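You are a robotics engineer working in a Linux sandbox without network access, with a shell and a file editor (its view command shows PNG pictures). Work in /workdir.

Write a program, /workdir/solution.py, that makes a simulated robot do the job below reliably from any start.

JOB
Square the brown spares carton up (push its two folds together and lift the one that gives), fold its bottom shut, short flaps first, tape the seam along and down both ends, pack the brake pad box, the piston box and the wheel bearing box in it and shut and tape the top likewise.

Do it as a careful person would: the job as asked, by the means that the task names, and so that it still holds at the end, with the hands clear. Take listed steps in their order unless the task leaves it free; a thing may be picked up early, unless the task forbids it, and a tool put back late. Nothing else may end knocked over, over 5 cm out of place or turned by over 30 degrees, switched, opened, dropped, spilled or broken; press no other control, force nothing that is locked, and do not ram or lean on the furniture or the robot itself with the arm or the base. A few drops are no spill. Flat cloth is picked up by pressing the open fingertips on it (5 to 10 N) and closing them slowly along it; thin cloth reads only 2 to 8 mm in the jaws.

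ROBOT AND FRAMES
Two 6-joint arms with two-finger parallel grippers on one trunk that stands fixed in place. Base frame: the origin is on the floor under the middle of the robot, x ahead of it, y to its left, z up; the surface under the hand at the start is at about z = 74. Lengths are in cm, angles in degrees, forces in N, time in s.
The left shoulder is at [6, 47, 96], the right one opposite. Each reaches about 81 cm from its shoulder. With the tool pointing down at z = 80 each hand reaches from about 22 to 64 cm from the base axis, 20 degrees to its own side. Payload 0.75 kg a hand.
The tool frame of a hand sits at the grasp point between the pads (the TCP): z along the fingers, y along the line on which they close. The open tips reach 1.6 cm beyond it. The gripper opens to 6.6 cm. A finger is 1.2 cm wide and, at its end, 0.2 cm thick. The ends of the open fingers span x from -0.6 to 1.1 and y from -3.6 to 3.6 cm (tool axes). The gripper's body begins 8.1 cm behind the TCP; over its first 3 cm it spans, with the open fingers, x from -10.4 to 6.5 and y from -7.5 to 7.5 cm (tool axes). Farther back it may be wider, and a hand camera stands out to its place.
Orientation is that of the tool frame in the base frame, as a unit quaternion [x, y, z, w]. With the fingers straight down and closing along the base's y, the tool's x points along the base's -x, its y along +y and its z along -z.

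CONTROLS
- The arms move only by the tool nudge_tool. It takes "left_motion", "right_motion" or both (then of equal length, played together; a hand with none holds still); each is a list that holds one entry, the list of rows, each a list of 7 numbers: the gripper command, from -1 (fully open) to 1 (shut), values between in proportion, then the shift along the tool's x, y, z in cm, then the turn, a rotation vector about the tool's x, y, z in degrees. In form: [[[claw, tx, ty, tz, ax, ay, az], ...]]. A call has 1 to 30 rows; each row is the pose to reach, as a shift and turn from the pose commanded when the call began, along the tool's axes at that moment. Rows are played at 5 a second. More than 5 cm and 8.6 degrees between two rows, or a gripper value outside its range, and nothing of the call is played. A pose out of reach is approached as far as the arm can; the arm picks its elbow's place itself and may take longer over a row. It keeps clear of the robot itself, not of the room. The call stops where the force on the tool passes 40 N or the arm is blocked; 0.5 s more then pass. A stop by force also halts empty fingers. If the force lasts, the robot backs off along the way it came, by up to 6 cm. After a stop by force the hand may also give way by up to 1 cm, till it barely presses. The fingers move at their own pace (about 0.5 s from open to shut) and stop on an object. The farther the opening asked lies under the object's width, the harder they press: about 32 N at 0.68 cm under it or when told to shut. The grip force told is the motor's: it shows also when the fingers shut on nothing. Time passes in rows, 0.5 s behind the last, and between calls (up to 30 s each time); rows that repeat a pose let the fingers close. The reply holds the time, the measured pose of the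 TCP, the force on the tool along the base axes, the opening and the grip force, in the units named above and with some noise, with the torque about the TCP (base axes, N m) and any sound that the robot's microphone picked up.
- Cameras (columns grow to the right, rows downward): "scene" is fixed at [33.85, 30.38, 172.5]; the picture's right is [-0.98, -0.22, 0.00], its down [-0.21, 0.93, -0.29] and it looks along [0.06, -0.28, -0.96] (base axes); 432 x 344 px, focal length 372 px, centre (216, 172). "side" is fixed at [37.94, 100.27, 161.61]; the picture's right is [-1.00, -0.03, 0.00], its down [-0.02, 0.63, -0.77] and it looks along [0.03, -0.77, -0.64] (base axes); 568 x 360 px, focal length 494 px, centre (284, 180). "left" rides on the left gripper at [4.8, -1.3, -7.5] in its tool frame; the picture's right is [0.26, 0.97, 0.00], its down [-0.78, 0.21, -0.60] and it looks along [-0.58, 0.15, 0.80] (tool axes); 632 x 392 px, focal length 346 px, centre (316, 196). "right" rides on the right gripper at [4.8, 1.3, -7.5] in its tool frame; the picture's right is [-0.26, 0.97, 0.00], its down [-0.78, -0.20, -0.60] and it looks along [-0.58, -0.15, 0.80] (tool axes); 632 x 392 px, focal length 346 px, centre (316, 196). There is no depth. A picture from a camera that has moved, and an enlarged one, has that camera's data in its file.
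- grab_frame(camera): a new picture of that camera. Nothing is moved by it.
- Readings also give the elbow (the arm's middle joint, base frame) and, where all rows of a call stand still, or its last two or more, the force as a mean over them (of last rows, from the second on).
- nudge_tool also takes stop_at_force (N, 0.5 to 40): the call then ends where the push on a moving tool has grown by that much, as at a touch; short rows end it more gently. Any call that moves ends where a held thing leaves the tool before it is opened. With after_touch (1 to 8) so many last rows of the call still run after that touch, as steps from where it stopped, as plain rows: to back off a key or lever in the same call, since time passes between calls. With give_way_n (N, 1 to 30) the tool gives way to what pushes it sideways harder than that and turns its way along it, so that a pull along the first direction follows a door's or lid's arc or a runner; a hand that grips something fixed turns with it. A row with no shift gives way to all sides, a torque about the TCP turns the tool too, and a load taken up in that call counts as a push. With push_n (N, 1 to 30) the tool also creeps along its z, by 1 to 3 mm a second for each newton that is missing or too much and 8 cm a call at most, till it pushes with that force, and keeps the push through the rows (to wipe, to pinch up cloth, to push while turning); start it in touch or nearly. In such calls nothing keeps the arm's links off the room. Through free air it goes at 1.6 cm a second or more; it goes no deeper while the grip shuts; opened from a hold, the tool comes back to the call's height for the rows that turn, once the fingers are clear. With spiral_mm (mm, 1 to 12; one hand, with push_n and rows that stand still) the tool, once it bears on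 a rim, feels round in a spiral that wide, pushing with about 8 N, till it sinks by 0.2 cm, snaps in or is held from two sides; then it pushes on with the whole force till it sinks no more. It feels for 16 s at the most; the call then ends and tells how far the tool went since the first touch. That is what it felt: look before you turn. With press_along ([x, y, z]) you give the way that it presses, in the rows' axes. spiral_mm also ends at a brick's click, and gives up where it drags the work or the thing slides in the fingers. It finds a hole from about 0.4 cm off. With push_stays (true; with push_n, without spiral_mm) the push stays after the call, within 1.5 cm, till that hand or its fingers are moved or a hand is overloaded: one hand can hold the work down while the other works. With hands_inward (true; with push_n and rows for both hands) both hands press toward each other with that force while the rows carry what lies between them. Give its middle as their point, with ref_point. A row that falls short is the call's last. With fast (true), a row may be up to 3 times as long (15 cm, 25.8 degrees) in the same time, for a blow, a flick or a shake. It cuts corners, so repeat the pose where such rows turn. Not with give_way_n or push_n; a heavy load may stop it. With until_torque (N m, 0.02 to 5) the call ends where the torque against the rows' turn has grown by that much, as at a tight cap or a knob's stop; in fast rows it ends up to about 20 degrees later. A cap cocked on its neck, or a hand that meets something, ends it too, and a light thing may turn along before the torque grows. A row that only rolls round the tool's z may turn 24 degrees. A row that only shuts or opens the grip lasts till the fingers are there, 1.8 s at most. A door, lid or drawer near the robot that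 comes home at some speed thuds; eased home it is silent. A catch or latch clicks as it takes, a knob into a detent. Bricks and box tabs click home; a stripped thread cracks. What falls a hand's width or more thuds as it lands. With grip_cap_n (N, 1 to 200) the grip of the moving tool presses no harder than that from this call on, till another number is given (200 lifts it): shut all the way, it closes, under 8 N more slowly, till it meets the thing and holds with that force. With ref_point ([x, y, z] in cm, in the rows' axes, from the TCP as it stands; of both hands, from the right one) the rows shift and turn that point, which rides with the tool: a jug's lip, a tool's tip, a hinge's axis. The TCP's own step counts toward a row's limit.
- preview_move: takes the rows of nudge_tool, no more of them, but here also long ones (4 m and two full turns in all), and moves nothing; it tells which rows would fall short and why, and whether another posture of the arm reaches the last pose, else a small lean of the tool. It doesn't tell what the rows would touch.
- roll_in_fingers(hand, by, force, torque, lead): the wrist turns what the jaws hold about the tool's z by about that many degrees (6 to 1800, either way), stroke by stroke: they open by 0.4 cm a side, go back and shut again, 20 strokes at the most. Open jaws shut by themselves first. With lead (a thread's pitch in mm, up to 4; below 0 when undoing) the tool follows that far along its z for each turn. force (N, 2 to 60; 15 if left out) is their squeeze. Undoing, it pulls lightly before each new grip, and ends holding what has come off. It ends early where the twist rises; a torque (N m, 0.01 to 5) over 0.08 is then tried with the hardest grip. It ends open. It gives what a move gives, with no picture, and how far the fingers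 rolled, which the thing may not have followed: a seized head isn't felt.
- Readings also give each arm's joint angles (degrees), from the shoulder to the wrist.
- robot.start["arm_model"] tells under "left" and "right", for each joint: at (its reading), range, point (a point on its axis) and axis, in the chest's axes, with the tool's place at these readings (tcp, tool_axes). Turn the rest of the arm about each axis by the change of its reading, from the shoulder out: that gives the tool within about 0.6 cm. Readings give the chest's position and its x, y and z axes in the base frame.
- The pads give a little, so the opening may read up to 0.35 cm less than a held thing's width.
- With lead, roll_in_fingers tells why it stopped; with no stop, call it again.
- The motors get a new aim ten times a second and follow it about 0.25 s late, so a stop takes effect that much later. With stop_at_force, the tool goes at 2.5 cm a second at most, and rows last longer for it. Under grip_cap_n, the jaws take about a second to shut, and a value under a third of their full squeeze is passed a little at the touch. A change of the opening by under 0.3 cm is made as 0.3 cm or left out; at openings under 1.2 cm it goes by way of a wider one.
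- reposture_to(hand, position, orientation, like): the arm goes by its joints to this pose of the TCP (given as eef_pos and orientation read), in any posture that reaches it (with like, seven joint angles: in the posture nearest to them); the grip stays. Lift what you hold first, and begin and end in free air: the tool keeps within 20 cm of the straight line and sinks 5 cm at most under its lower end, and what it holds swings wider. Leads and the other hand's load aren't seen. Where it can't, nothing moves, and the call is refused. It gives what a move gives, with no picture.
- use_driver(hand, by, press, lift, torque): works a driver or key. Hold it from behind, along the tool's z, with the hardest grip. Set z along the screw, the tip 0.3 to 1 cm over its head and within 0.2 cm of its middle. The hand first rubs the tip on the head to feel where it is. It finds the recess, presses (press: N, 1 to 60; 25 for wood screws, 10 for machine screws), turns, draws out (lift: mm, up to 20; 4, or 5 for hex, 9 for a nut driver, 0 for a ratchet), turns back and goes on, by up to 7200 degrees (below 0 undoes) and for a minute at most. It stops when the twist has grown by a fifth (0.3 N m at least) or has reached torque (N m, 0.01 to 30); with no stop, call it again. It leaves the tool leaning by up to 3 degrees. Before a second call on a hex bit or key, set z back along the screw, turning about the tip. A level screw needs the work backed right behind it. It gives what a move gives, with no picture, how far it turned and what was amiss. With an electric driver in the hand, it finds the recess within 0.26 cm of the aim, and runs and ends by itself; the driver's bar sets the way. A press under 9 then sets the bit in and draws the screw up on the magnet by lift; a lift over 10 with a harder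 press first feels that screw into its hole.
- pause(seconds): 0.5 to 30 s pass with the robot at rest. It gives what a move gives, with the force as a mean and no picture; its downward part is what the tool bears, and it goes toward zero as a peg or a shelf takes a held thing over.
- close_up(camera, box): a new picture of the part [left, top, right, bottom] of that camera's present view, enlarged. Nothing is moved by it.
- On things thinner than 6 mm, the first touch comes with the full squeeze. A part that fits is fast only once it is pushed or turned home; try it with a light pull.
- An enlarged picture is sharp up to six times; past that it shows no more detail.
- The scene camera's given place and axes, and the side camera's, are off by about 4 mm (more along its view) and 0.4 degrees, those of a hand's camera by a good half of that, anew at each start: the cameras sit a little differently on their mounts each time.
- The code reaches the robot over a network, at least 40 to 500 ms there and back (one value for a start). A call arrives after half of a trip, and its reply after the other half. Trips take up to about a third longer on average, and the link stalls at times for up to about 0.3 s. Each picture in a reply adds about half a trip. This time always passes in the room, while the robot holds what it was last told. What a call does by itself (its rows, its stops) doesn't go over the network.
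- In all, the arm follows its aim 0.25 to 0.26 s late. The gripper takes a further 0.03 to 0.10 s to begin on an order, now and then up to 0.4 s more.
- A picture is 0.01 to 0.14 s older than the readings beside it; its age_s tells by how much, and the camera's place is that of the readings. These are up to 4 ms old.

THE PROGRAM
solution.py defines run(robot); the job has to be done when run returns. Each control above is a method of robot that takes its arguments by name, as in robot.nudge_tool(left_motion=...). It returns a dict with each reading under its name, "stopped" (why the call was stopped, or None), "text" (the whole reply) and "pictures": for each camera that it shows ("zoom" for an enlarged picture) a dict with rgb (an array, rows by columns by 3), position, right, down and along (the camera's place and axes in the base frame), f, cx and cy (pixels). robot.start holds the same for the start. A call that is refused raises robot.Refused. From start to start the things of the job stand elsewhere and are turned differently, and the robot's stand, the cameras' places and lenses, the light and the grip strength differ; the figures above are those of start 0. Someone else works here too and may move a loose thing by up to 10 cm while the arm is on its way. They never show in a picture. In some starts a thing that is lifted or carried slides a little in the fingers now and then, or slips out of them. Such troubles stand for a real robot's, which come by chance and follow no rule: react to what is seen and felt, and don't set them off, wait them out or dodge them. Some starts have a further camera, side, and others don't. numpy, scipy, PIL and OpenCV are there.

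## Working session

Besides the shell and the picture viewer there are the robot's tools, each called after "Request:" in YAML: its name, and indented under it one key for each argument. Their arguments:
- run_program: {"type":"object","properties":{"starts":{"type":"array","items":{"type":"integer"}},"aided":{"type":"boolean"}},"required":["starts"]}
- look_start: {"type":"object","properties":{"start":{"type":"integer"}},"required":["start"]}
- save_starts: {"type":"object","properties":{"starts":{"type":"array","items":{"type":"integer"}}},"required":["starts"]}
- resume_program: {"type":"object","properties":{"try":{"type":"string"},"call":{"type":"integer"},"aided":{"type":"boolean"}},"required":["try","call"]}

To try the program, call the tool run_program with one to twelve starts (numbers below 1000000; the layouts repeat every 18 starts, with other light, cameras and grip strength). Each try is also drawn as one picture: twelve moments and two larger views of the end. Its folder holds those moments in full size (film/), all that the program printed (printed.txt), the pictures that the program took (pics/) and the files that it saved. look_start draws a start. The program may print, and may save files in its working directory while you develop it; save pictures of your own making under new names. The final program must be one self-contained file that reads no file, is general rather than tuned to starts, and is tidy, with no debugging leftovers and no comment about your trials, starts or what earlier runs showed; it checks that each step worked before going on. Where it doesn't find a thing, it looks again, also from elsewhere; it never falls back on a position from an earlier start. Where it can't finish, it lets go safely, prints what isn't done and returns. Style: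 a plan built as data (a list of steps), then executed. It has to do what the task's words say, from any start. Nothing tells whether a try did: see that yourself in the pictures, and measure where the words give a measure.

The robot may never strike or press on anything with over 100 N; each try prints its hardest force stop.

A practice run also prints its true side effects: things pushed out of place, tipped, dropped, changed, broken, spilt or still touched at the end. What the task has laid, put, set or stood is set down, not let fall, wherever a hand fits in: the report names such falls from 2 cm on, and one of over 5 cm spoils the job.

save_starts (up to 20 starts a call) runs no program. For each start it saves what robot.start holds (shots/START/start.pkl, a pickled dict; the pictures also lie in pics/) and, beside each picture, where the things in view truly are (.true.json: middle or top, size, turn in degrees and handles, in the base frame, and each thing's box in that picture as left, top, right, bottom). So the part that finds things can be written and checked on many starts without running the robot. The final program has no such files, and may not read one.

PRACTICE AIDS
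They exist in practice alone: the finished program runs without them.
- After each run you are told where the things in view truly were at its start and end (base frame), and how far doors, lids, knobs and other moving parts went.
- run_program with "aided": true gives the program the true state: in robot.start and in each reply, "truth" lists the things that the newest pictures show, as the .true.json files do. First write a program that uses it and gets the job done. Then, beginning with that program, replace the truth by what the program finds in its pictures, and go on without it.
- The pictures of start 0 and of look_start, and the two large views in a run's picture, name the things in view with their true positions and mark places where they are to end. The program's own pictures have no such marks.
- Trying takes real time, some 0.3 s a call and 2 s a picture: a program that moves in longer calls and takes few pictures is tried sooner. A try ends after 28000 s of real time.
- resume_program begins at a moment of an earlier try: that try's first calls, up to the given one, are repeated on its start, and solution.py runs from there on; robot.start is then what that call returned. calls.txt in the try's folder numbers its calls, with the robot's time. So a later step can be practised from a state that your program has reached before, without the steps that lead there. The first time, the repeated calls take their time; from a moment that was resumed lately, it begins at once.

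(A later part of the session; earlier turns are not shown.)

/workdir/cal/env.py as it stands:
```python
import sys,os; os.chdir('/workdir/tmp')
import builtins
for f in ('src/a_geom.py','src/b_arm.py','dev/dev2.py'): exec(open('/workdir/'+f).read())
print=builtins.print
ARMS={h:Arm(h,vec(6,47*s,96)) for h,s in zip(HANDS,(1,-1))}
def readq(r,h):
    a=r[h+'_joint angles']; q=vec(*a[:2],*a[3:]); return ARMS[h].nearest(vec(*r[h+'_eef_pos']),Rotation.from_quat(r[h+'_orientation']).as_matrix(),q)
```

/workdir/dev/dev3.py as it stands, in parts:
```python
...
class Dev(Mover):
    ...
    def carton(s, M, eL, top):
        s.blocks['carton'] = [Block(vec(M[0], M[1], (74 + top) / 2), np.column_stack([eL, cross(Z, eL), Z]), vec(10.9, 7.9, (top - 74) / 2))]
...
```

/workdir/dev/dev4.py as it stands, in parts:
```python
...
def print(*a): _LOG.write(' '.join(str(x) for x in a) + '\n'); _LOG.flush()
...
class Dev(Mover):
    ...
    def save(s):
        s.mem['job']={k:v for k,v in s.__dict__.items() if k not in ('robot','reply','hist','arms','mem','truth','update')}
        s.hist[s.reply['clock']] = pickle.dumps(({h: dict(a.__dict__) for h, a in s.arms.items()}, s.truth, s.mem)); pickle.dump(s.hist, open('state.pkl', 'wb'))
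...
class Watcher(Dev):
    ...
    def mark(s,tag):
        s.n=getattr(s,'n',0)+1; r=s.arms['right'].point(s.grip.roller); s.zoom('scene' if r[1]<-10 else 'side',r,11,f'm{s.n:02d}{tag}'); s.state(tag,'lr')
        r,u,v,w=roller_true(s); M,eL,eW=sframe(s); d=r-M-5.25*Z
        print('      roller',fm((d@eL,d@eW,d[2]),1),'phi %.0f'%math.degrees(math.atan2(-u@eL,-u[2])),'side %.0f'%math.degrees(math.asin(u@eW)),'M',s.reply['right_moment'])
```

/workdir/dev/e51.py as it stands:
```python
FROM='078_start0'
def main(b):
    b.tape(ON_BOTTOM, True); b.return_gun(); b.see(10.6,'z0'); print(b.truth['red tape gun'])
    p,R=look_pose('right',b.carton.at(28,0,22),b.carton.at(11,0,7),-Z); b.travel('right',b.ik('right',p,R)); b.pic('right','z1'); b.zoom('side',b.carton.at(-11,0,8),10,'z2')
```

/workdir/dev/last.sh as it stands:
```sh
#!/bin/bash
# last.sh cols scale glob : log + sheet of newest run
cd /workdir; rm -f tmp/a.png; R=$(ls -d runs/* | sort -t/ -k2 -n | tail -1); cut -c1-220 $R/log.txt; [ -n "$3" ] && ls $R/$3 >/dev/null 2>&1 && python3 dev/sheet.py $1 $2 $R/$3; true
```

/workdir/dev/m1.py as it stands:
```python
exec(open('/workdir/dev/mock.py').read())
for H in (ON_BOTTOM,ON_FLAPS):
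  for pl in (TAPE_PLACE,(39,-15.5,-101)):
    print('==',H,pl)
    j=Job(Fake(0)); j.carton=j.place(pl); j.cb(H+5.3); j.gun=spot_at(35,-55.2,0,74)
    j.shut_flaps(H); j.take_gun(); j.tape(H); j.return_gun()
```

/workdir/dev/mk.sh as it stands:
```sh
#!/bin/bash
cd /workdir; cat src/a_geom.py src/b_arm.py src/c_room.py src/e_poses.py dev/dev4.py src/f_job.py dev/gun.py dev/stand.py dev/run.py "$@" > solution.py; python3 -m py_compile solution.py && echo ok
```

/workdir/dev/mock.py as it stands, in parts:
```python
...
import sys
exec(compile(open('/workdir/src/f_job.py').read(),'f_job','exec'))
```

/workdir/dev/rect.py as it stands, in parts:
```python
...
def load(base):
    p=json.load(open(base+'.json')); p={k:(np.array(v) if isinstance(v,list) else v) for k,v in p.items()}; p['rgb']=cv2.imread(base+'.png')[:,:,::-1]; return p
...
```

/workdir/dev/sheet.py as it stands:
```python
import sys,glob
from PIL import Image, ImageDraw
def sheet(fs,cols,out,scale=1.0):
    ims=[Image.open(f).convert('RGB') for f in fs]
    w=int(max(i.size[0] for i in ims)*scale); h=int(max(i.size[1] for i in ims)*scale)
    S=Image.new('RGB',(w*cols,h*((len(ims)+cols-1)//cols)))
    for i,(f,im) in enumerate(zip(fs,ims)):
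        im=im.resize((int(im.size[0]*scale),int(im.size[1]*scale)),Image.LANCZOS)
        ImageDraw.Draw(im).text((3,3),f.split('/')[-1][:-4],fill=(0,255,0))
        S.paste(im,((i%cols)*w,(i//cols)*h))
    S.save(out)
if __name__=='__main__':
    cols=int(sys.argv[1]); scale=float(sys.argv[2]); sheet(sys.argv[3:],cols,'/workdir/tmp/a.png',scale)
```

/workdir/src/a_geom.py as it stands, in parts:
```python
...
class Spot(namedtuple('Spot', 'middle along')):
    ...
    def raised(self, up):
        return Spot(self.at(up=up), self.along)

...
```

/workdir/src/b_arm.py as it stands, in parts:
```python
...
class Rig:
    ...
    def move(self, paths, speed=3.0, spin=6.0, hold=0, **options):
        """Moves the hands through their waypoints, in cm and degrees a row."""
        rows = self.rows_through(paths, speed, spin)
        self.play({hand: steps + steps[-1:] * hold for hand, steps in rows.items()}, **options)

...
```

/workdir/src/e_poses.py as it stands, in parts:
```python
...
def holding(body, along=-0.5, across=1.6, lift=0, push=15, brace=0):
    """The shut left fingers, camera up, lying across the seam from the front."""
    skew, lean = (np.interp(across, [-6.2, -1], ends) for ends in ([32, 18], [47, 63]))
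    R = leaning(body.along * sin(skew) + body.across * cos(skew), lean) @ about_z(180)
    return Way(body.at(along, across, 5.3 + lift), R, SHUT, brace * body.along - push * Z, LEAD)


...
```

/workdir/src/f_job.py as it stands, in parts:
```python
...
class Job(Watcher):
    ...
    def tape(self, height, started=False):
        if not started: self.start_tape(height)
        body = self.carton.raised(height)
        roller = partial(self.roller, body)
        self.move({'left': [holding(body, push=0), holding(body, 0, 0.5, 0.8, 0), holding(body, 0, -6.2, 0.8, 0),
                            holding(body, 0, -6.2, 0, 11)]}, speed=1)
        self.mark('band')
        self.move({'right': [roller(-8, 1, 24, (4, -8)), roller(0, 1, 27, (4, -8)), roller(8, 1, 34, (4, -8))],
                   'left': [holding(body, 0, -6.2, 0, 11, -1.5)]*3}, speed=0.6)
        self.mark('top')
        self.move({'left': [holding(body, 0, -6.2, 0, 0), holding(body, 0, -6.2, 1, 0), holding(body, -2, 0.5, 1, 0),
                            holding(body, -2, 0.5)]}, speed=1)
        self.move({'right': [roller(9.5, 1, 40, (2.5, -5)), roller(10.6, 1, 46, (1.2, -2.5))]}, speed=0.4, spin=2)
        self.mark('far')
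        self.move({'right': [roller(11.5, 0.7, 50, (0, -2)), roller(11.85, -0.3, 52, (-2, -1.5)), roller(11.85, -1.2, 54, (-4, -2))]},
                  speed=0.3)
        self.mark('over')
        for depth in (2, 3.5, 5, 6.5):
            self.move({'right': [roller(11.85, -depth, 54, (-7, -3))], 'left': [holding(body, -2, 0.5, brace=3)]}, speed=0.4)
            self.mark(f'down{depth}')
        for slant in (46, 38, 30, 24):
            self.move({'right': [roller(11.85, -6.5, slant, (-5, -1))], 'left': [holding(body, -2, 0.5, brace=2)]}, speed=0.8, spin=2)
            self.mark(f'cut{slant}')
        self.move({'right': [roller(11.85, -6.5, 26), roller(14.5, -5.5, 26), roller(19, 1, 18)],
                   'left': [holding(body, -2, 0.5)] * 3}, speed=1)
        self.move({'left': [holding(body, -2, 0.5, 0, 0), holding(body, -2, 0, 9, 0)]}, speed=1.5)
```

```bash
cd /workdir && dev/last.sh
```

```text
   >> 694.1 ['heard=rip']
resumed 694.1 694.1
   >> 694.1 ['heard=rip']
63 18 84.4 xmin 33.9 model clear -0.8 (20.4 -5.5 82.4) (21.4 -6.1 85.5) row 8, 9, 10, 11, 12, 13, 14, 15, 16 (row 8: the arm would m
47 32 84.4 every row is in reach
42 32 84.4 every row is in reach
38 32 84.4 every row is in reach
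47 18 84.4 every row is in reach
47 32 86 every row is in reach
47 32 88 every row is in reach
63 18 88 every row is in reach
63 18 91.6 every row is in reach
```

```bash
cd /workdir && sed -i 's/(\[32, 18\], \[47, 63\])/([32, 18], [42, 63])/' src/e_poses.py && python3 dev/m1.py | grep -v travel | grep left; dev/mk.sh dev/e51.py
```

```text
   tape:140 left clear -1.8 jump 6 reach 56.8 room 10 (70 60 52 -74 38 -88) (71 49 61 -32 36 -131)
   tape:140 left clear -1.8 jump 6 reach 55.9 room 12 (71 58 57 -77 38 -84) (72 47 65 -35 35 -128)
   tape:140 left clear -1.8 jump 5 reach 57.1 room 16 (70 54 50 -65 40 -100) (71 45 55 -27 45 -139)
   tape:140 left clear -1.8 jump 5 reach 56.1 room 19 (71 51 56 -68 41 -96) (72 42 60 -28 44 -136)
ok
```

Request:
resume_program:
  try: "078_start0"
  call: 315
  aided: true

```text
start 0: the program ran to its end; ended at 772 s after 36 calls; force stops 0; side effects: none; picture: runs/081_start0/film.png
truly, at the start (base frame, cm): brown spares carton middle [44.7, -6.8, 74.2], turned -95.0 degrees; brake pad box middle [35.7, 30.8, 75.5], turned -66.0 degrees; brown spares carton inside top [40.2, -6.5, 81.8], turned -95.0 degrees; piston box middle [56.8, 17.9, 76.6], turned -100.0 degrees; wheel bearing box middle [49.8, 30.1, 75.4], turned -20.0 degrees; brown spares carton left bottom flap middle [36.5, -3.1, 74.8], turned to 0.0 degrees (shut 90.0, open 0.0); brown spares carton front bottom flap middle [35.8, -6.1, 74.2], turned to 0.0 degrees (shut 90.0, open 0.0); brown spares carton left wall middle [44.9, -3.8, 74.8], turned to 2.0 degrees (shut 90.0, open 0.0); brown spares carton back bottom flap middle [34.5, -21.0, 75.1], turned to 0.0 degrees (shut 90.0, open 0.0); brown spares carton back wall middle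 [43.3, -21.8, 75.1], turned to 178.0 degrees (shut 90.0, open 0.0); brown spares carton left top flap middle [53.4, -4.6, 74.8], turned to 0.0 degrees (shut 90.0, open 0.0); brown spares carton front top flap middle [53.5, -7.6, 74.2], turned to 0.0 degrees (shut 90.0, open 0.0); brown spares carton back top flap middle [52.2, -22.6, 75.1], turned to 0.0 degrees (shut 90.0, open 0.0); leaflet middle [71.5, -12.5, 87.3], turned -109.0 degrees
truly, at the end (base frame, cm): brown spares carton middle [46.6, -17.2, 79.2], turned -101.0 degrees; brown spares carton back top flap middle [35.2, -14.9, 84.3], turned to 90.3 degrees (shut 90.0, open 0.0); brown spares carton left top flap middle [40.4, -9.0, 83.9], turned to 90.0 degrees (shut 90.0, open 0.0); brown spares carton front top flap middle [42.8, -16.5, 84.3], turned to 90.3 degrees (shut 90.0, open 0.0); brown spares carton right top flap middle [37.7, -22.4, 83.9], turned to 90.0 degrees (shut 90.0, open 0.0); brown spares carton right wall middle [36.9, -26.2, 79.2], turned to 90.0 degrees (shut 90.0, open 0.0); brown spares carton back wall middle [31.5, -14.2, 79.2], turned to 90.0 degrees (shut 90.0, open 0.0); brown spares carton left wall middle [41.1, -5.2, 79.2], turned to 90.0 degrees (shut 90.0, open 0.0); red tape gun middle [45.4, -43.4, 76.9], turned -1.0 degrees; brown spares carton left bottom flap middle [40.4, -9.0, 74.5], turned to 89.7 degrees (shut 90.0, open 0.0); brown spares carton back bottom flap middle [35.2, -14.9, 74.2], turned to 90.0 degrees (shut 90.0, open 0.0); leaflet middle [71.5, -12.5, 87.3], turned -109.0 degrees
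truly, parts that move: brown spares carton left bottom flap turns from 90 (shut) to 0 (open) degrees: 0 at the start, 0 to 89.7 on the way, 89.7 at the end; brown spares carton front bottom flap turns from 90 (shut) to 0 (open) degrees: 0 at the start, 0 to 0 on the way, 0 at the end; brown spares carton left wall turns from 90 (shut) to 0 (open) degrees: 2 at the start, 2 to 90 on the way, 90 at the end; brown spares carton back bottom flap turns from 90 (shut) to 0 (open) degrees: 0 at the start, 0 to 90 on the way, 90 at the end; brown spares carton back wall turns from 90 (shut) to 0 (open) degrees: 178 at the start, 90 to 178 on the way, 90 at the end; brown spares carton left top flap turns from 90 (shut) to 0 (open) degrees: 0 at the start, 0 to 90.1 on the way, 90 at the end; brown spares carton front top flap turns from 90 (shut) to 0 (open) degrees: 0 at the start, 0 to 90.3 on the way, 90.3 at the end; brown spares carton back top flap turns from 90 (shut) to 0 (open) degrees: 0 at the start, 0 to 90.4 on the way, 90.3 at the end
```

```bash
cd /workdir && dev/last.sh 4 0.5 '[mz]*.png'
```

```text
   >> 694.1 ['heard=rip']
resumed 694.1 694.1
   >> 694.1 ['heard=rip']
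[697.8] band C(46.5 -17.1 79.3) y-101 t90 W(90.0) b(90 90 90 90) t(90 90 90 90) |l(32.8 -14.0 84.3) e(-0.1 0.3 -0.3) F(-5 9 20) |r(40.9 -6.9 85.9) e(0.2 -0.2 0.3) F(4 4 2)
      roller (-9.1 0.3 0.8) phi 24 side -0 M [-0.06, 0.06, 0.01]
   >> 705.4 ['heard=rip, rip, rip, rip']
   >> 709.3 ['heard=rip, rip']
[709.3] top C(46.5 -17.1 79.2) y-101 t90 W(90.0) b(90 90 90 90) t(90 90 90 90) |l(32.8 -14.1 84.3) e(-0.1 0.3 -0.3) F(-2 4 21) |r(37.9 -23.5 85.8) e(0.4 -0.1 0.2) F(3 2 11)
      roller (7.7 0.3 0.9) phi 35 side 1 M [1.41, -0.45, -0.06]
   >> 719.2 ['heard=rip']
[719.2] far C(46.5 -17.1 79.2) y-101 t90 W(90.0) b(90 90 90 90) t(90 90 90 90) |l(40.0 -13.5 84.3) e(0.2 0.2 -0.4) F(-4 6 24) |r(37.0 -26.1 85.4) e(0.0 -0.2 -0.2) F(0 0 0)
      roller (9.8 -0.1 1.0) phi 47 side -0 M [-0.12, -0.14, -0.09]
[725.8] over C(46.5 -17.1 79.2) y-101 t90 W(90.0) b(90 90 90 90) t(90 90 90 90) |l(40.0 -13.5 84.3) e(0.2 0.2 -0.4) F(-4 6 25) |r(36.6 -26.1 84.1) e(-0.1 1.1 0.7) F(1 -1 2)
      roller (8.6 -0.2 1.0) phi 61 side -0 M [0.12, -0.07, -0.08]
   >> 728.3 ['heard=rip']
[728.3] down2 C(46.5 -17.1 79.2) y-101 t90 W(90.0) b(90 90 90 90) t(90 90 90 90) |l(40.0 -13.5 84.3) e(0.2 0.2 -0.4) F(-3 10 22) |r(36.1 -25.7 83.3) e(-0.6 1.5 0.7) F(0 -1 0)
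      roller (7.8 -0.8 0.9) phi 63 side -1 M [-0.02, -0.09, -0.07]
[730.6] down3.5 C(46.5 -17.1 79.2) y-101 t90 W(90.0) b(90 90 90 90) t(90 90 90 90) |l(40.0 -13.5 84.3) e(0.2 0.2 -0.4) F(-3 10 23) |r(36.4 -25.4 82.3) e(-0.3 1.8 1.2) F(0 0 4)
      roller (7.0 -0.8 1.0) phi 66 side -1 M [0.79, -0.12, 0.18]
   >> 733.0 ['heard=rip']
[733.0] down5 C(46.5 -17.1 79.2) y-101 t90 W(90.0) b(90 90 90 90) t(90 90 90 90) |l(40.0 -13.5 84.3) e(0.2 0.2 -0.4) F(-3 10 23) |r(36.4 -25.2 81.2) e(-0.3 2.0 1.6) F(0 -2 6)
      roller (6.1 -0.5 1.0) phi 70 side -0 M [1.31, -0.19, 0.18]
[735.3] down6.5 C(46.5 -17.1 79.2) y-101 t90 W(90.0) b(90 90 90 90) t(90 90 90 90) |l(40.0 -13.5 84.3) e(0.2 0.2 -0.4) F(-1 7 22) |r(36.7 -24.7 80.5) e(0.0 2.5 2.4) F(1 -2 14)
      roller (5.4 -0.2 1.0) phi 73 side 0 M [2.59, -0.39, 0.3]
   >> 737.8 ['heard=rip']
[737.8] cut46 C(46.5 -17.1 79.2) y-101 t90 W(90.0) b(90 90 90 90) t(90 90 90 90) |l(40.0 -13.5 84.3) e(0.2 0.1 -0.4) F(-4 8 23) |r(37.4 -24.7 80.8) e(0.7 2.5 2.7) F(-2 -2 7)
      roller (4.5 0.3 1.0) phi 66 side 1 M [2.33, -0.26, 0.18]
[740.4] cut38 C(46.5 -17.1 79.2) y-101 t90 W(90.0) b(90 90 90 90) t(90 90 90 90) |l(40.0 -13.5 84.3) e(0.2 0.1 -0.4) F(-4 9 23) |r(37.9 -24.3 81.3) e(1.2 2.9 3.2) F(-2 -2 9)
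      roller (3.6 0.9 1.0) phi 58 side 2 M [2.23, -0.27, 0.16]
   >> 742.9 ['heard=rip']
[742.9] cut30 C(46.5 -17.1 79.2) y-101 t90 W(90.0) b(90 90 90 90) t(90 90 90 90) |l(40.0 -13.5 84.3) e(0.2 0.1 -0.4) F(-2 9 24) |r(38.0 -23.3 81.8) e(1.3 3.8 3.7) F(-1 -2 14)
      roller (2.1 0.9 0.9) phi 52 side 2 M [2.6, -0.13, 0.23]
   >> 745.3 ['heard=rip']
[745.3] cut24 C(46.5 -17.2 79.2) y-101 t90 W(90.0) b(90 90 90 90) t(90 90 90 90) |l(40.0 -13.5 84.2) e(0.2 0.1 -0.4) F(-3 8 23) |r(38.4 -23.0 82.2) e(1.7 4.1 4.1) F(-6 -4 17)
      roller (1.0 1.1 1.0) phi 47 side 3 M [2.48, -0.17, 0.2]
   >> 750.8 ['heard=snap']
[765.5] z0 C(46.6 -17.2 79.2) y-101 t90 W(90.0) b(90 90 90 90) t(90 90 90 90)
{'name': 'red tape gun', 'centre': [45.4, -43.4, 76.9], 'size': [30.7, 12.5, 5.8], 'yaw': -1.0, 'tilt': 0, 'foot_top_z': [74.0, 79.8], 'handles': [[36.0, -45.0, 76.9]]}
```

View /workdir/tmp/a.png

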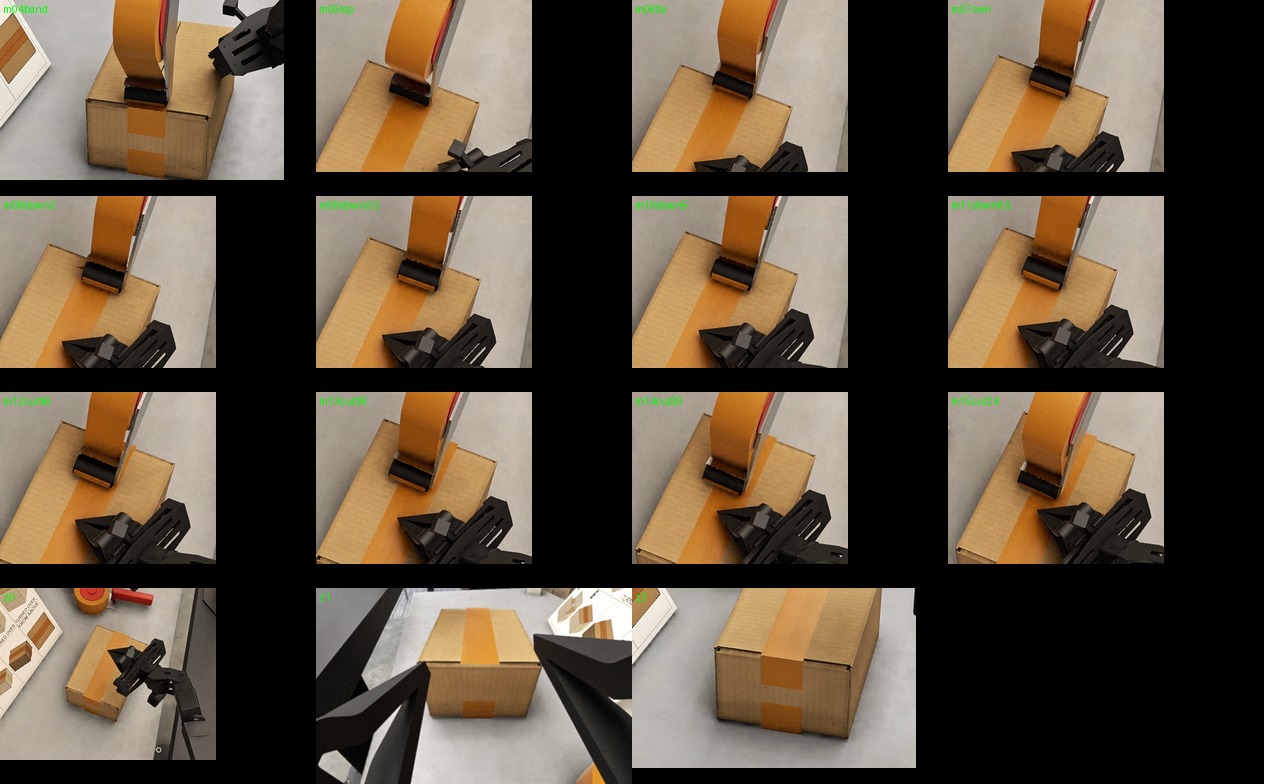

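```bash
cd /workdir
python3 - <<'E'
p='/workdir/src/f_job.py'; s=open(p).read()
a=s.index("        self.move({'left': [holding(body, 0, -6.2, 0, 0), holding(body, 0, -6.2, 1, 0)")
b=s.index("        for depth in (2, 3.5")
s=s[:a]+'''        self.end_tape(height)

    def end_tape(self, height):
        body = self.carton.raised(height)
        roller = partial(self.roller, body)
        self.move({'left': [holding(body, 0, -6.2, 0, 0), holding(body, 0, -6.2, 1, 0), holding(body, -2, 0.5, 1, 0),
                            holding(body, -2, 0.5)]}, speed=1)
        self.move({'right': [roller(9.5, 1, 40, (3.5, -7)), roller(11, 1, 44, (2.5, -3)), roller(13.2, 1, 48, (1, 0))]}, speed=0.4, spin=2)
        self.mark('far')
        self.move({'right': [roller(13.2, -1.2, 54), roller(11.85, -1.2, 54), roller(11.85, -1.2, 54, (-7, -1))],
                   'left': [holding(body, -2, 0.5)] * 2 + [holding(body, -2, 0.5, brace=3)]}, speed=0.4, hold=2)
        self.mark('over')
'''+s[b:]
s=s.replace("for depth in (2, 3.5, 5, 6.5)","for depth in (2.5, 4, 5.5, 6.5)")
open(p,'w').write(s)
E
sed -i "s/078_start0/081_start0/; s/b.tape(ON_BOTTOM, True)/b.end_tape(ON_BOTTOM)/" dev/e51.py; dev/mk.sh dev/e51.py; grep -n "709\." runs/081_start0/calls.txt
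```

```text
ok
319:319 709.3 s nudge_tool
320:320 709.7 s close_up
```

Request:
resume_program:
  try: "081_start0"
  call: 319
  aided: true

```text
start 0: the program ran to its end; ended at 777 s after 33 calls; force stops 0; side effects: none; picture: runs/082_start0/film.png
truly, at the start (base frame, cm): brown spares carton middle [44.7, -6.8, 74.2], turned -95.0 degrees; brake pad box middle [35.7, 30.8, 75.5], turned -66.0 degrees; brown spares carton inside top [40.2, -6.5, 81.8], turned -95.0 degrees; piston box middle [56.8, 17.9, 76.6], turned -100.0 degrees; wheel bearing box middle [49.8, 30.1, 75.4], turned -20.0 degrees; brown spares carton left bottom flap middle [36.5, -3.1, 74.8], turned to 0.0 degrees (shut 90.0, open 0.0); brown spares carton front bottom flap middle [35.8, -6.1, 74.2], turned to 0.0 degrees (shut 90.0, open 0.0); brown spares carton left wall middle [44.9, -3.8, 74.8], turned to 2.0 degrees (shut 90.0, open 0.0); brown spares carton back bottom flap middle [34.5, -21.0, 75.1], turned to 0.0 degrees (shut 90.0, open 0.0); brown spares carton back wall middle [43.3, -21.8, 75.1], turned to 178.0 degrees (shut 90.0, open 0.0); brown spares carton left top flap middle [53.4, -4.6, 74.8], turned to 0.0 degrees (shut 90.0, open 0.0); brown spares carton front top flap middle [53.5, -7.6, 74.2], turned to 0.0 degrees (shut 90.0, open 0.0); brown spares carton back top flap middle [52.2, -22.6, 75.1], turned to 0.0 degrees (shut 90.0, open 0.0); leaflet middle [71.5, -12.5, 87.3], turned -109.0 degrees
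truly, at the end (base frame, cm): brown spares carton middle [46.6, -17.2, 79.2], turned -101.0 degrees; brown spares carton back top flap middle [35.2, -14.9, 84.3], turned to 90.3 degrees (shut 90.0, open 0.0); brown spares carton left top flap middle [40.4, -8.9, 83.9], turned to 90.0 degrees (shut 90.0, open 0.0); brown spares carton front top flap middle [42.8, -16.4, 84.3], turned to 90.3 degrees (shut 90.0, open 0.0); brown spares carton right top flap middle [37.7, -22.4, 83.9], turned to 90.0 degrees (shut 90.0, open 0.0); brown spares carton right wall middle [36.9, -26.1, 79.2], turned to 90.0 degrees (shut 90.0, open 0.0); brown spares carton back wall middle [31.5, -14.1, 79.2], turned to 90.0 degrees (shut 90.0, open 0.0); brown spares carton left wall middle [41.1, -5.2, 79.2], turned to 90.0 degrees (shut 90.0, open 0.0); red tape gun middle [45.4, -43.3, 76.9], turned -1.0 degrees; brown spares carton left bottom flap middle [40.4, -8.9, 74.5], turned to 89.7 degrees (shut 90.0, open 0.0); brown spares carton back bottom flap middle [35.2, -14.9, 74.2], turned to 90.0 degrees (shut 90.0, open 0.0); leaflet middle [71.5, -12.5, 87.3], turned -109.0 degrees
truly, parts that move: brown spares carton left bottom flap turns from 90 (shut) to 0 (open) degrees: 0 at the start, 0 to 89.7 on the way, 89.7 at the end; brown spares carton front bottom flap turns from 90 (shut) to 0 (open) degrees: 0 at the start, 0 to 0 on the way, 0 at the end; brown spares carton left wall turns from 90 (shut) to 0 (open) degrees: 2 at the start, 2 to 90 on the way, 90 at the end; brown spares carton back bottom flap turns from 90 (shut) to 0 (open) degrees: 0 at the start, 0 to 90 on the way, 90 at the end; brown spares carton back wall turns from 90 (shut) to 0 (open) degrees: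 178 at the start, 90 to 178 on the way, 90 at the end; brown spares carton left top flap turns from 90 (shut) to 0 (open) degrees: 0 at the start, 0 to 90 on the way, 90 at the end; brown spares carton front top flap turns from 90 (shut) to 0 (open) degrees: 0 at the start, 0 to 90.3 on the way, 90.3 at the end; brown spares carton back top flap turns from 90 (shut) to 0 (open) degrees: 0 at the start, 0 to 90.3 on the way, 90.3 at the end
```

```bash
cd /workdir && dev/last.sh 4 0.5 '[mz]*.png' | cut -c1-20,80-
```

```text
   >> 709.3 ['heard=
resumed 709.3 709.3
   >> 709.3 ['heard=
   >> 719.9 ['heard=
[721.5] far C(46.5 -|l(40.0 -13.5 84.3) e(0.1 0.2 -0.4) F(-5 8 23) |r(36.5 -28.7 85.5) e(0.1 -0.3 -0.1) F(0 1 -3)
      roller (13.2 0
   >> 729.1 ['heard=
[730.2] over C(46.5  |l(40.0 -13.5 84.3) e(0.2 0.2 -0.4) F(-4 12 23) |r(36.5 -27.8 82.6) e(-0.2 -0.7 -0.8) F(-2 -10 -3)
      roller (11.9 0
[733.0] down2.5 C(4690) |l(40.0 -13.5 84.3) e(0.2 0.2 -0.4) F(-4 11 23) |r(36.5 -27.6 81.4) e(-0.2 -0.4 -0.7) F(-2 -8 -1)
      roller (12.0 0
   >> 735.4 ['heard=
[735.4] down4 C(46.5) |l(40.0 -13.5 84.3) e(0.2 0.2 -0.4) F(-4 12 23) |r(36.3 -27.5 80.0) e(-0.4 -0.3 -0.6) F(-1 -9 0)
      roller (12.0 -
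   >> 737.7 ['heard=
[737.7] down5.5 C(4690) |l(40.0 -13.5 84.3) e(0.2 0.2 -0.4) F(-5 10 23) |r(36.3 -27.5 78.4) e(-0.4 -0.4 -0.7) F(-1 -10 -1)
      roller (11.9 0
[739.9] down6.5 C(4690) |l(40.0 -13.5 84.3) e(0.2 0.1 -0.4) F(-4 11 23) |r(36.4 -27.6 77.4) e(-0.3 -0.4 -0.7) F(-2 -10 -1)
      roller (12.0 0
[742.4] cut46 C(46.5) |l(40.0 -13.5 84.3) e(0.2 0.1 -0.4) F(-4 11 24) |r(36.8 -27.7 77.6) e(0.1 -0.5 -0.5) F(-2 -8 -8)
      roller (12.2 0
   >> 745.1 ['heard=
[745.1] cut38 C(46.5) |l(40.0 -13.5 84.3) e(0.2 0.2 -0.4) F(-4 12 22) |r(37.6 -28.7 78.1) e(0.9 -1.5 0.0) F(-6 -15 1)
      roller (12.4 1
[747.8] cut30 C(46.5) |l(40.1 -13.5 84.3) e(0.2 0.2 -0.4) F(-3 11 23) |r(38.5 -29.3 78.7) e(1.8 -2.1 0.6) F(-7 -19 8)
      roller (13.6 1
[750.1] cut24 C(46.5) |l(40.1 -13.5 84.3) e(0.2 0.2 -0.4) F(-4 9 22) |r(39.2 -29.2 79.1) e(2.5 -2.0 1.0) F(-8 -20 12)
      roller (14.1 1
[770.5] z0 C(46.6 -1
{'name': 'red tape g8], 'yaw': -1.0, 'tilt': 0, 'foot_top_z': [74.0, 79.8], 'handles': [[36.0, -44.8, 76.9]]}
```

View /workdir/tmp/a.png

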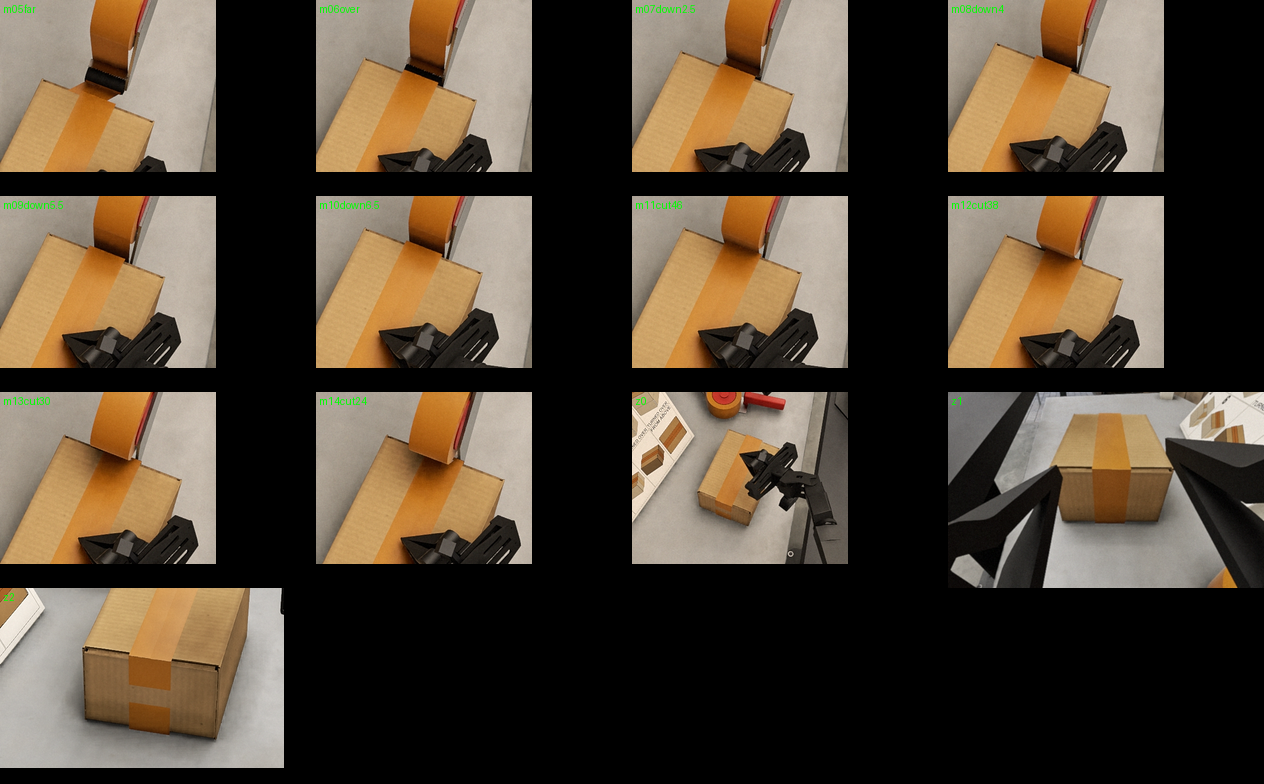

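```bash
cd /workdir && grep -E "heard|roller" runs/082_start0/log.txt | cut -c1-100; python3 - <<'E'
from PIL import Image
a=Image.open('runs/082_start0/z1.png').crop((180,20,480,290)).resize((600,540)); b=Image.open('runs/082_start0/z2.png')
im=Image.new('RGB',(600+b.width,540)); im.paste(a,(0,0)); im.paste(b,(600,0)); im.save('tmp/a.png')
E
```

```text
   >> 709.3 ['heard=rip, rip']
   >> 709.3 ['heard=rip, rip']
   >> 719.9 ['heard=rip']
      roller (13.2 0.0 0.3) phi 47 side -0 M [-0.52, 0.06, -0.11]
   >> 729.1 ['heard=rip']
      roller (11.9 0.2 -2.4) phi 52 side 1 M [-2.61, 0.47, -0.02]
      roller (12.0 0.1 -3.8) phi 51 side 1 M [-1.63, 0.34, 0.1]
   >> 735.4 ['heard=rip']
      roller (12.0 -0.1 -5.3) phi 51 side 0 M [-1.69, 0.44, 0.2]
   >> 737.7 ['heard=snap, rip']
      roller (11.9 0.1 -6.8) phi 51 side 1 M [-2.03, 0.49, 0.18]
      roller (12.0 0.2 -7.8) phi 51 side 1 M [-1.93, 0.52, 0.25]
      roller (12.2 0.4 -7.6) phi 44 side 1 M [-1.69, 0.45, 0.15]
   >> 745.1 ['heard=snap']
      roller (12.4 1.2 -6.7) phi 37 side 2 M [-1.48, 0.82, 0.51]
      roller (13.6 1.4 -6.4) phi 28 side 2 M [-1.81, 1.09, 0.49]
      roller (14.1 1.5 -6.1) phi 21 side 1 M [-1.89, 1.05, 0.34]
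```

View /workdir/tmp/a.png

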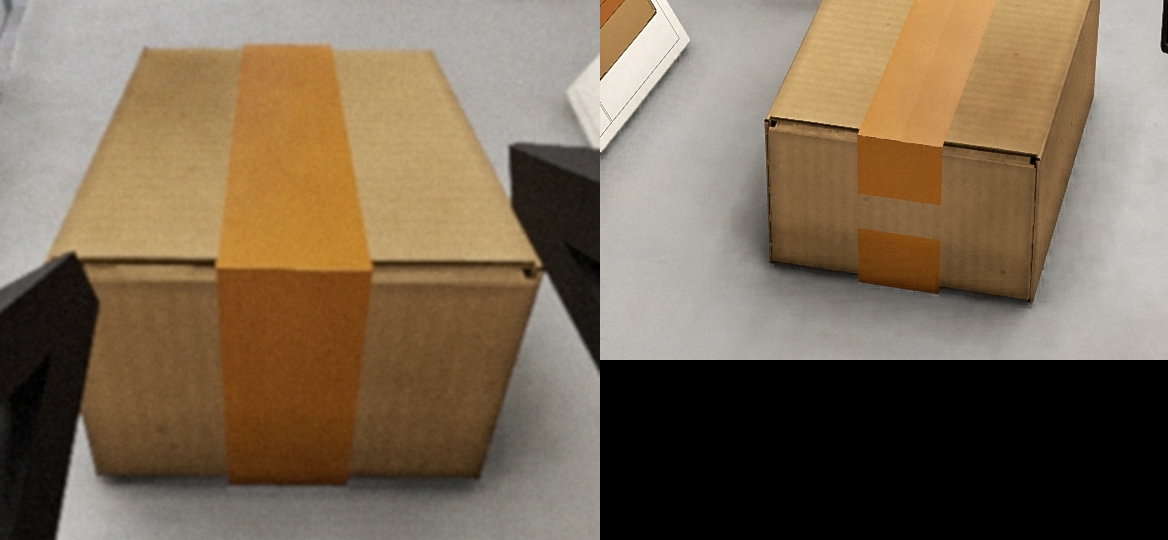

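```bash
cd /workdir; ls cal dev; cat cal/ba.py cal/fit2.py; grep -l "cal.pkl" dev/*.py
```

```text
cal:
024_start0.pkl
an.py
ba.py
canon.png
chk.py
env.py
fit.py
fit2.py
trk.py
trk2.py
trk3.py

dev:
dev2.py
dev3.py
dev4.py
e01.py
e02.py
e03.py
e04.py
e05.py
e06.py
e07.py
e08.py
e09.py
e10.py
e11.py
e12.py
e13.py
e14.py
e15.py
e16.py
e17.py
e18.py
e19.py
e20.py
e21.py
e22.py
e23.py
e24.py
e25.py
e26.py
e27.py
e28.py
e29.py
e30.py
e31.py
e32.py
e33.py
e34.py
e35.py
e36.py
e37.py
e38.py
e39.py
e40.py
e41.py
e42.py
e43.py
e44.py
e45.py
e46.py
e47.py
e48.py
e49.py
e50.py
e51.py
e52.py
gun.py
last.sh
lib.py
m1.py
mk.sh
mock.py
off.py
off2.py
packsearch.py
packsearch2.py
rect.py
run.py
sheet.py
stand.py
tables.py
import sys,pickle,numpy as np,cv2,math
from scipy.spatial.transform import Rotation as Rot
from scipy.optimize import least_squares
from scipy.sparse import lil_matrix
np.set_printoptions(precision=2,suppress=True,linewidth=170)
run=sys.argv[1]
data,T=pickle.load(open(f'/workdir/runs/{run}/cal.pkl','rb'))
sift=cv2.SIFT_create(3000,contrastThreshold=0.02)
def K(p): return np.array([[p['f'],0,p['cx']-.5],[0,p['f'],p['cy']-.5],[0,0,1]])
def RC(p): return np.column_stack([p['right'],p['down'],p['along']]),np.array(p['position'],float)
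L=T['leaflet']; lc=np.array(L['centre']); y=math.radians(L['yaw']); eW=np.array([math.cos(y),math.sin(y),0]); eB=np.cross([0,0,1],eW)
if eB[0]<0: eB=-eB
up=eB*math.cos(math.radians(62))+np.array([0,0,1])*math.sin(math.radians(62))
O=lc-eB*9.65; O[2]=74.2; P=np.column_stack([eW,up,np.cross(eW,up)])
S=20; W,H=56*S,44*S
M=np.array([[1/S,0,-28],[0,-1/S,37],[0,0,1]])   # canvas px -> plane cm
def Hm(p,R,C): return K(p)@R.T@np.column_stack([P[:,0],P[:,1],O-C])
def rect(p,R,C): return cv2.warpPerspective(cv2.cvtColor(p['rgb'],cv2.COLOR_RGB2GRAY),Hm(p,R,C)@M,(W,H),flags=cv2.INTER_CUBIC|cv2.WARP_INVERSE_MAP)
poses=[RC(d['pic']) for d in data]
F=[]
for d,(R,C) in zip(data,poses):
    g=rect(d['pic'],R,C); m=cv2.erode(cv2.morphologyEx((g>130).astype(np.uint8),cv2.MORPH_CLOSE,np.ones((61,61))),np.ones((9,9)))
    k,de=sift.detectAndCompute(g,m); pts=np.array([x.pt for x in k]); ang=np.array([x.angle for x in k])
    uv=cv2.perspectiveTransform(pts[None],Hm(d['pic'],R,C)@M)[0]; F.append((pts,de,uv))
pairs=[]; bf=cv2.BFMatcher()
for i in range(len(F)):
    for j in range(i):
        ms=[a for a,b in bf.knnMatch(F[i][1],F[j][1],k=2) if a.distance<0.8*b.distance and np.linalg.norm(F[i][0][a.queryIdx]-F[j][0][a.trainIdx])<8*S]
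        if len(ms)<20: continue
        a=np.array([m.queryIdx for m in ms]); b=np.array([m.trainIdx for m in ms])
        Hh,inl=cv2.findHomography(F[i][0][a],F[j][0][b],cv2.RANSAC,2.0); inl=inl.ravel()>0
        if inl.sum()>=20:
            s=np.random.permutation(np.nonzero(inl)[0])[:40]; pairs.append((i,j,F[i][2][a[s]],F[j][2][b[s]]))
print('pairs',len(pairs))
I=np.concatenate([[i]*len(a) for i,j,a,b in pairs]); J=np.concatenate([[j]*len(a) for i,j,a,b in pairs])
A=np.concatenate([p[2] for p in pairs]); B=np.concatenate([p[3] for p in pairs]); n=len(data)
R0=np.array([p[0] for p in poses]); C0=np.array([p[1] for p in poses]); Ki=np.array([np.linalg.inv(K(d['pic'])) for d in data]); Ks=np.array([K(d['pic']) for d in data])
ra=np.einsum('nij,nj->ni',Ki[I],np.c_[A,np.ones(len(A))])
def unp(x):
    x=x.reshape(n,6); return Rot.from_rotvec(np.radians(x[:,:3])).as_matrix()@R0,C0+x[:,3:]
def res(x):
    R,C=unp(x); d=np.einsum('nij,nj->ni',R[I],ra); X=C[I]+d*(((O-C[I])@P[:,2])/(d@P[:,2]))[:,None]
    c=np.einsum('nji,nj->ni',R[J],X-C[J]); u=np.einsum('nij,nj->ni',Ks[J],c)
    return np.r_[(u[:,:2]/u[:,2:]-B).ravel(),(x.reshape(n,6)*[.02,.02,.02,.1,.1,.1]).ravel()]
def Jac(x):
    r0=res(x); Jm=lil_matrix((len(r0),len(x))); return r0
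x=np.zeros(6*n)
for it in range(12):
    r=res(x); w=np.ones(len(r)); m=len(A)*2; w[:m]=1/np.sqrt(1+(r[:m]/(20*0.5**it+0.5))**2)
    Jm=np.zeros((len(r),6*n),np.float32)
    for k in range(6*n):
        d=x.copy(); d[k]+=1e-3; Jm[:,k]=(res(d)-r)/1e-3*w
    Jm=Jm.astype(float); x-=np.linalg.solve(Jm.T@Jm,Jm.T@(r*w))
    if it%4==3: print(it,np.median(np.abs(res(x)[:m])))
R,C=unp(x)
acc=np.zeros((H,W)); st=np.array([rect(d['pic'],R[i],C[i]) for i,d in enumerate(data)]).astype(float); st[st<1]=np.nan
cv2.imwrite('/workdir/cal/canon.png',np.nan_to_num(np.nanpercentile(st[:, ::1, ::1],70,axis=0)).astype(np.uint8)) if len(sys.argv)>2 else None
pickle.dump(([{k:v for k,v in d.items() if k!='pic'} for d in data],R0,C0,R,C,O,P),open(f'/workdir/cal/{run}.pkl','wb'))
exec(open('/workdir/cal/env.py').read())
data,R0,C0,R,C,O,P=pickle.load(open(f'/workdir/cal/{sys.argv[1]}.pkl','rb'))
from scipy.optimize import least_squares
Q=[readq(d['r'],d['h']) for d in data]
def model(x,use):
    out=[]
    for i,d in enumerate(data):
        h=d['h']; a=ARMS[h]; y=x[7:].reshape(2,-1)[HANDS.index(h)]*use
        p0,Ra=a.pose_of(Q[i]); p1,Rb=a.pose_of(Q[i]+y[:6]); p1=p1+Rb[:,2]*0
        ax,pt,_,_=a.links(Q[i]+y[:6]); p1=p1+unit(pt[2]-pt[1])*y[18]+unit(pt[3]-pt[2])*y[19]
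        Rc=Rb@turn_by(y[6:9])@Ra.T@R0[i]; c=p1+Rb@(Ra.T@(C0[i]-p0)+y[9:12])
        B=turn_by(y[15:18]); Rc=B@Rc; c=a.shoulder+B@(c-a.shoulder)+y[12:15]
        G=turn_by(x[:3]); out.append(np.r_[turn_of(G@Rc@R[i].T),O+G@(c-O)*(1+x[6]/100)+x[3:6]-C[i]])
    return np.array(out)
for nm,use in (('off',[1]*12+[0]*8),('off+shift',[1]*15+[0]*5),('+tilt',[1]*17+[0]*3),('+len',[1]*15+[0]*3+[1,1])):
    use=np.array(use); pr=np.r_[[1/5]*7,np.tile(np.r_[[1/3]*6,[1/.3]*3,[1/.3]*3,[1/1]*8],2)]
    s=least_squares(lambda x:np.r_[(model(x,use)/0.05).ravel(),x*pr],np.zeros(47))
    r=model(s.x,use); print(nm,'rms',fm(np.sqrt((r**2).mean(0)),3),'gauge',fm(s.x[:7],2))
    for y in s.x[7:].reshape(2,-1): print('   ',fm(y[:6],2),fm(y[6:12],2),fm(y[12:],2))
dev/e14.py
```

```bash
cd /workdir && python3 - <<'E'
import json,glob,pickle
from PIL import Image
for k in range(18):
    t={}
    for f in glob.glob(f'shots/{k}/pics/*.true.json'):
        d=json.load(open(f)); d=d if isinstance(d,list) else d.get('things',d)
        for x in d: t[x['name']]=x
    s=pickle.load(open(f'shots/{k}/start.pkl','rb'))
    o=f"{k:2d} {'S' if 'side' in s['pictures'] else '-'} "
    for n,a in (('brown spares carton','C'),('leaflet','Lf'),('brake pad box','R'),('piston box','B'),('wheel bearing box','Y'),('red tape gun','G')):
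        x=t.get(n); o+=f"{a}({x['centre'][0]:.0f},{x['centre'][1]:.0f},{x['yaw']:.0f}) " if x else f'{a}- '
    o+=' '.join(f"{n[:6]}({x['centre'][0]:.0f},{x['centre'][1]:.0f})" for n,x in t.items() if 'carton' not in n and n not in ('leaflet','brake pad box','piston box','wheel bearing box','red tape gun'))
    o+=' L'+str([round(v) for v in s['left_eef_pos']])+' R'+str([round(v) for v in s['right_eef_pos']])
    print(o)
ims=[pickle.load(open(f'shots/{k}/start.pkl','rb'))['pictures']['scene']['rgb'] for k in (1,3,5,9,10,14)]
import numpy as np
Image.fromarray(np.vstack([np.hstack(ims[:3]),np.hstack(ims[3:])])).save('tmp/a.png')
E
```

```text
 0 S C(45,-7,-95) Lf(72,-12,-109) R(36,31,-66) B(57,18,-100) Y(50,30,-20) G-  L[36, 21, 105] R[35, -7, 101]
 1 S C(45,-5,-83) Lf- R(34,24,130) B(46,15,-125) Y(60,17,-154) G-  L[33, 13, 106] R[33, -12, 98]
 2 S C- Lf- R(52,9,-140) B(36,22,-92) Y(57,26,-11) G-  L[32, 15, 104] R[33, -12, 102]
 3 S C(39,-11,-85) Lf- R(31,6,-100) B(52,17,5) Y(52,5,-7) G-  L[33, 12, 104] R[30, -18, 108]
 4 S C(40,-7,-85) Lf- R(35,12,23) B(51,13,3) Y(62,8,135) G-  L[33, 11, 98] R[32, -16, 108]
 5 S C(38,-11,-77) Lf- R(32,8,80) B(42,27,59) Y(55,10,-143) G-  L[28, 9, 107] R[32, -15, 104]
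 6 S C(39,-25,-87) Lf- R(33,3,171) B(45,1,-82) Y(55,-2,-18) G(49,-64,0)  L[29, -2, 97] R[35, -37, 101]
 7 S C(48,-10,-103) Lf- R(38,9,137) B(56,10,-161) Y(60,23,-140) G-  L[32, 15, 106] R[33, -12, 102]
 8 S C(50,-11,-123) Lf(75,-29,-98) R(58,7,-30) B(35,24,68) Y(37,10,-108) G(44,-54,0)  L[34, 10, 99] R[38, -16, 98]
 9 S C(40,-13,-70) Lf- R(30,6,48) B(57,-0,83) Y(44,7,-151) G-  L[28, 8, 108] R[36, -21, 105]
10 S C- Lf- R(47,5,10) B(34,-2,-34) Y(60,-8,-89) G-  L[40, 60, 94] R[33, -31, 108]
11 S C(45,-16,-74) Lf- R(33,8,34) B(50,12,-77) Y(42,27,-138) G-  L[33, 12, 105] R[35, -23, 108]
12 S C(50,-2,-90) Lf- R(41,14,-152) B(37,26,-82) Y(64,28,21) G-  L[35, 22, 105] R[33, -12, 105]
13 S C(49,-19,-81) Lf- R(38,1,109) B(40,18,-13) Y(50,1,126) G-  L[35, 6, 97] R[44, -26, 99]
14 S C(38,-17,-108) Lf- R(54,16,-66) B(35,5,135) Y(52,4,164) G(44,-54,0)  L[28, 9, 107] R[47, -33, 100]
15 S C(33,-14,-94) Lf- R(42,6,36) B(32,16,107) Y(55,14,169) G-  L[34, 9, 98] R[37, -18, 98]
16 S C(40,-11,-71) Lf- R(48,10,-47) B(51,29,-120) Y(32,26,34) G-  L[31, 17, 105] R[37, -19, 101]
17 S C(46,-11,-84) Lf- R(30,4,178) B(33,24,-157) Y(46,8,114) G-  L[33, 13, 101] R[33, -13, 104]
```

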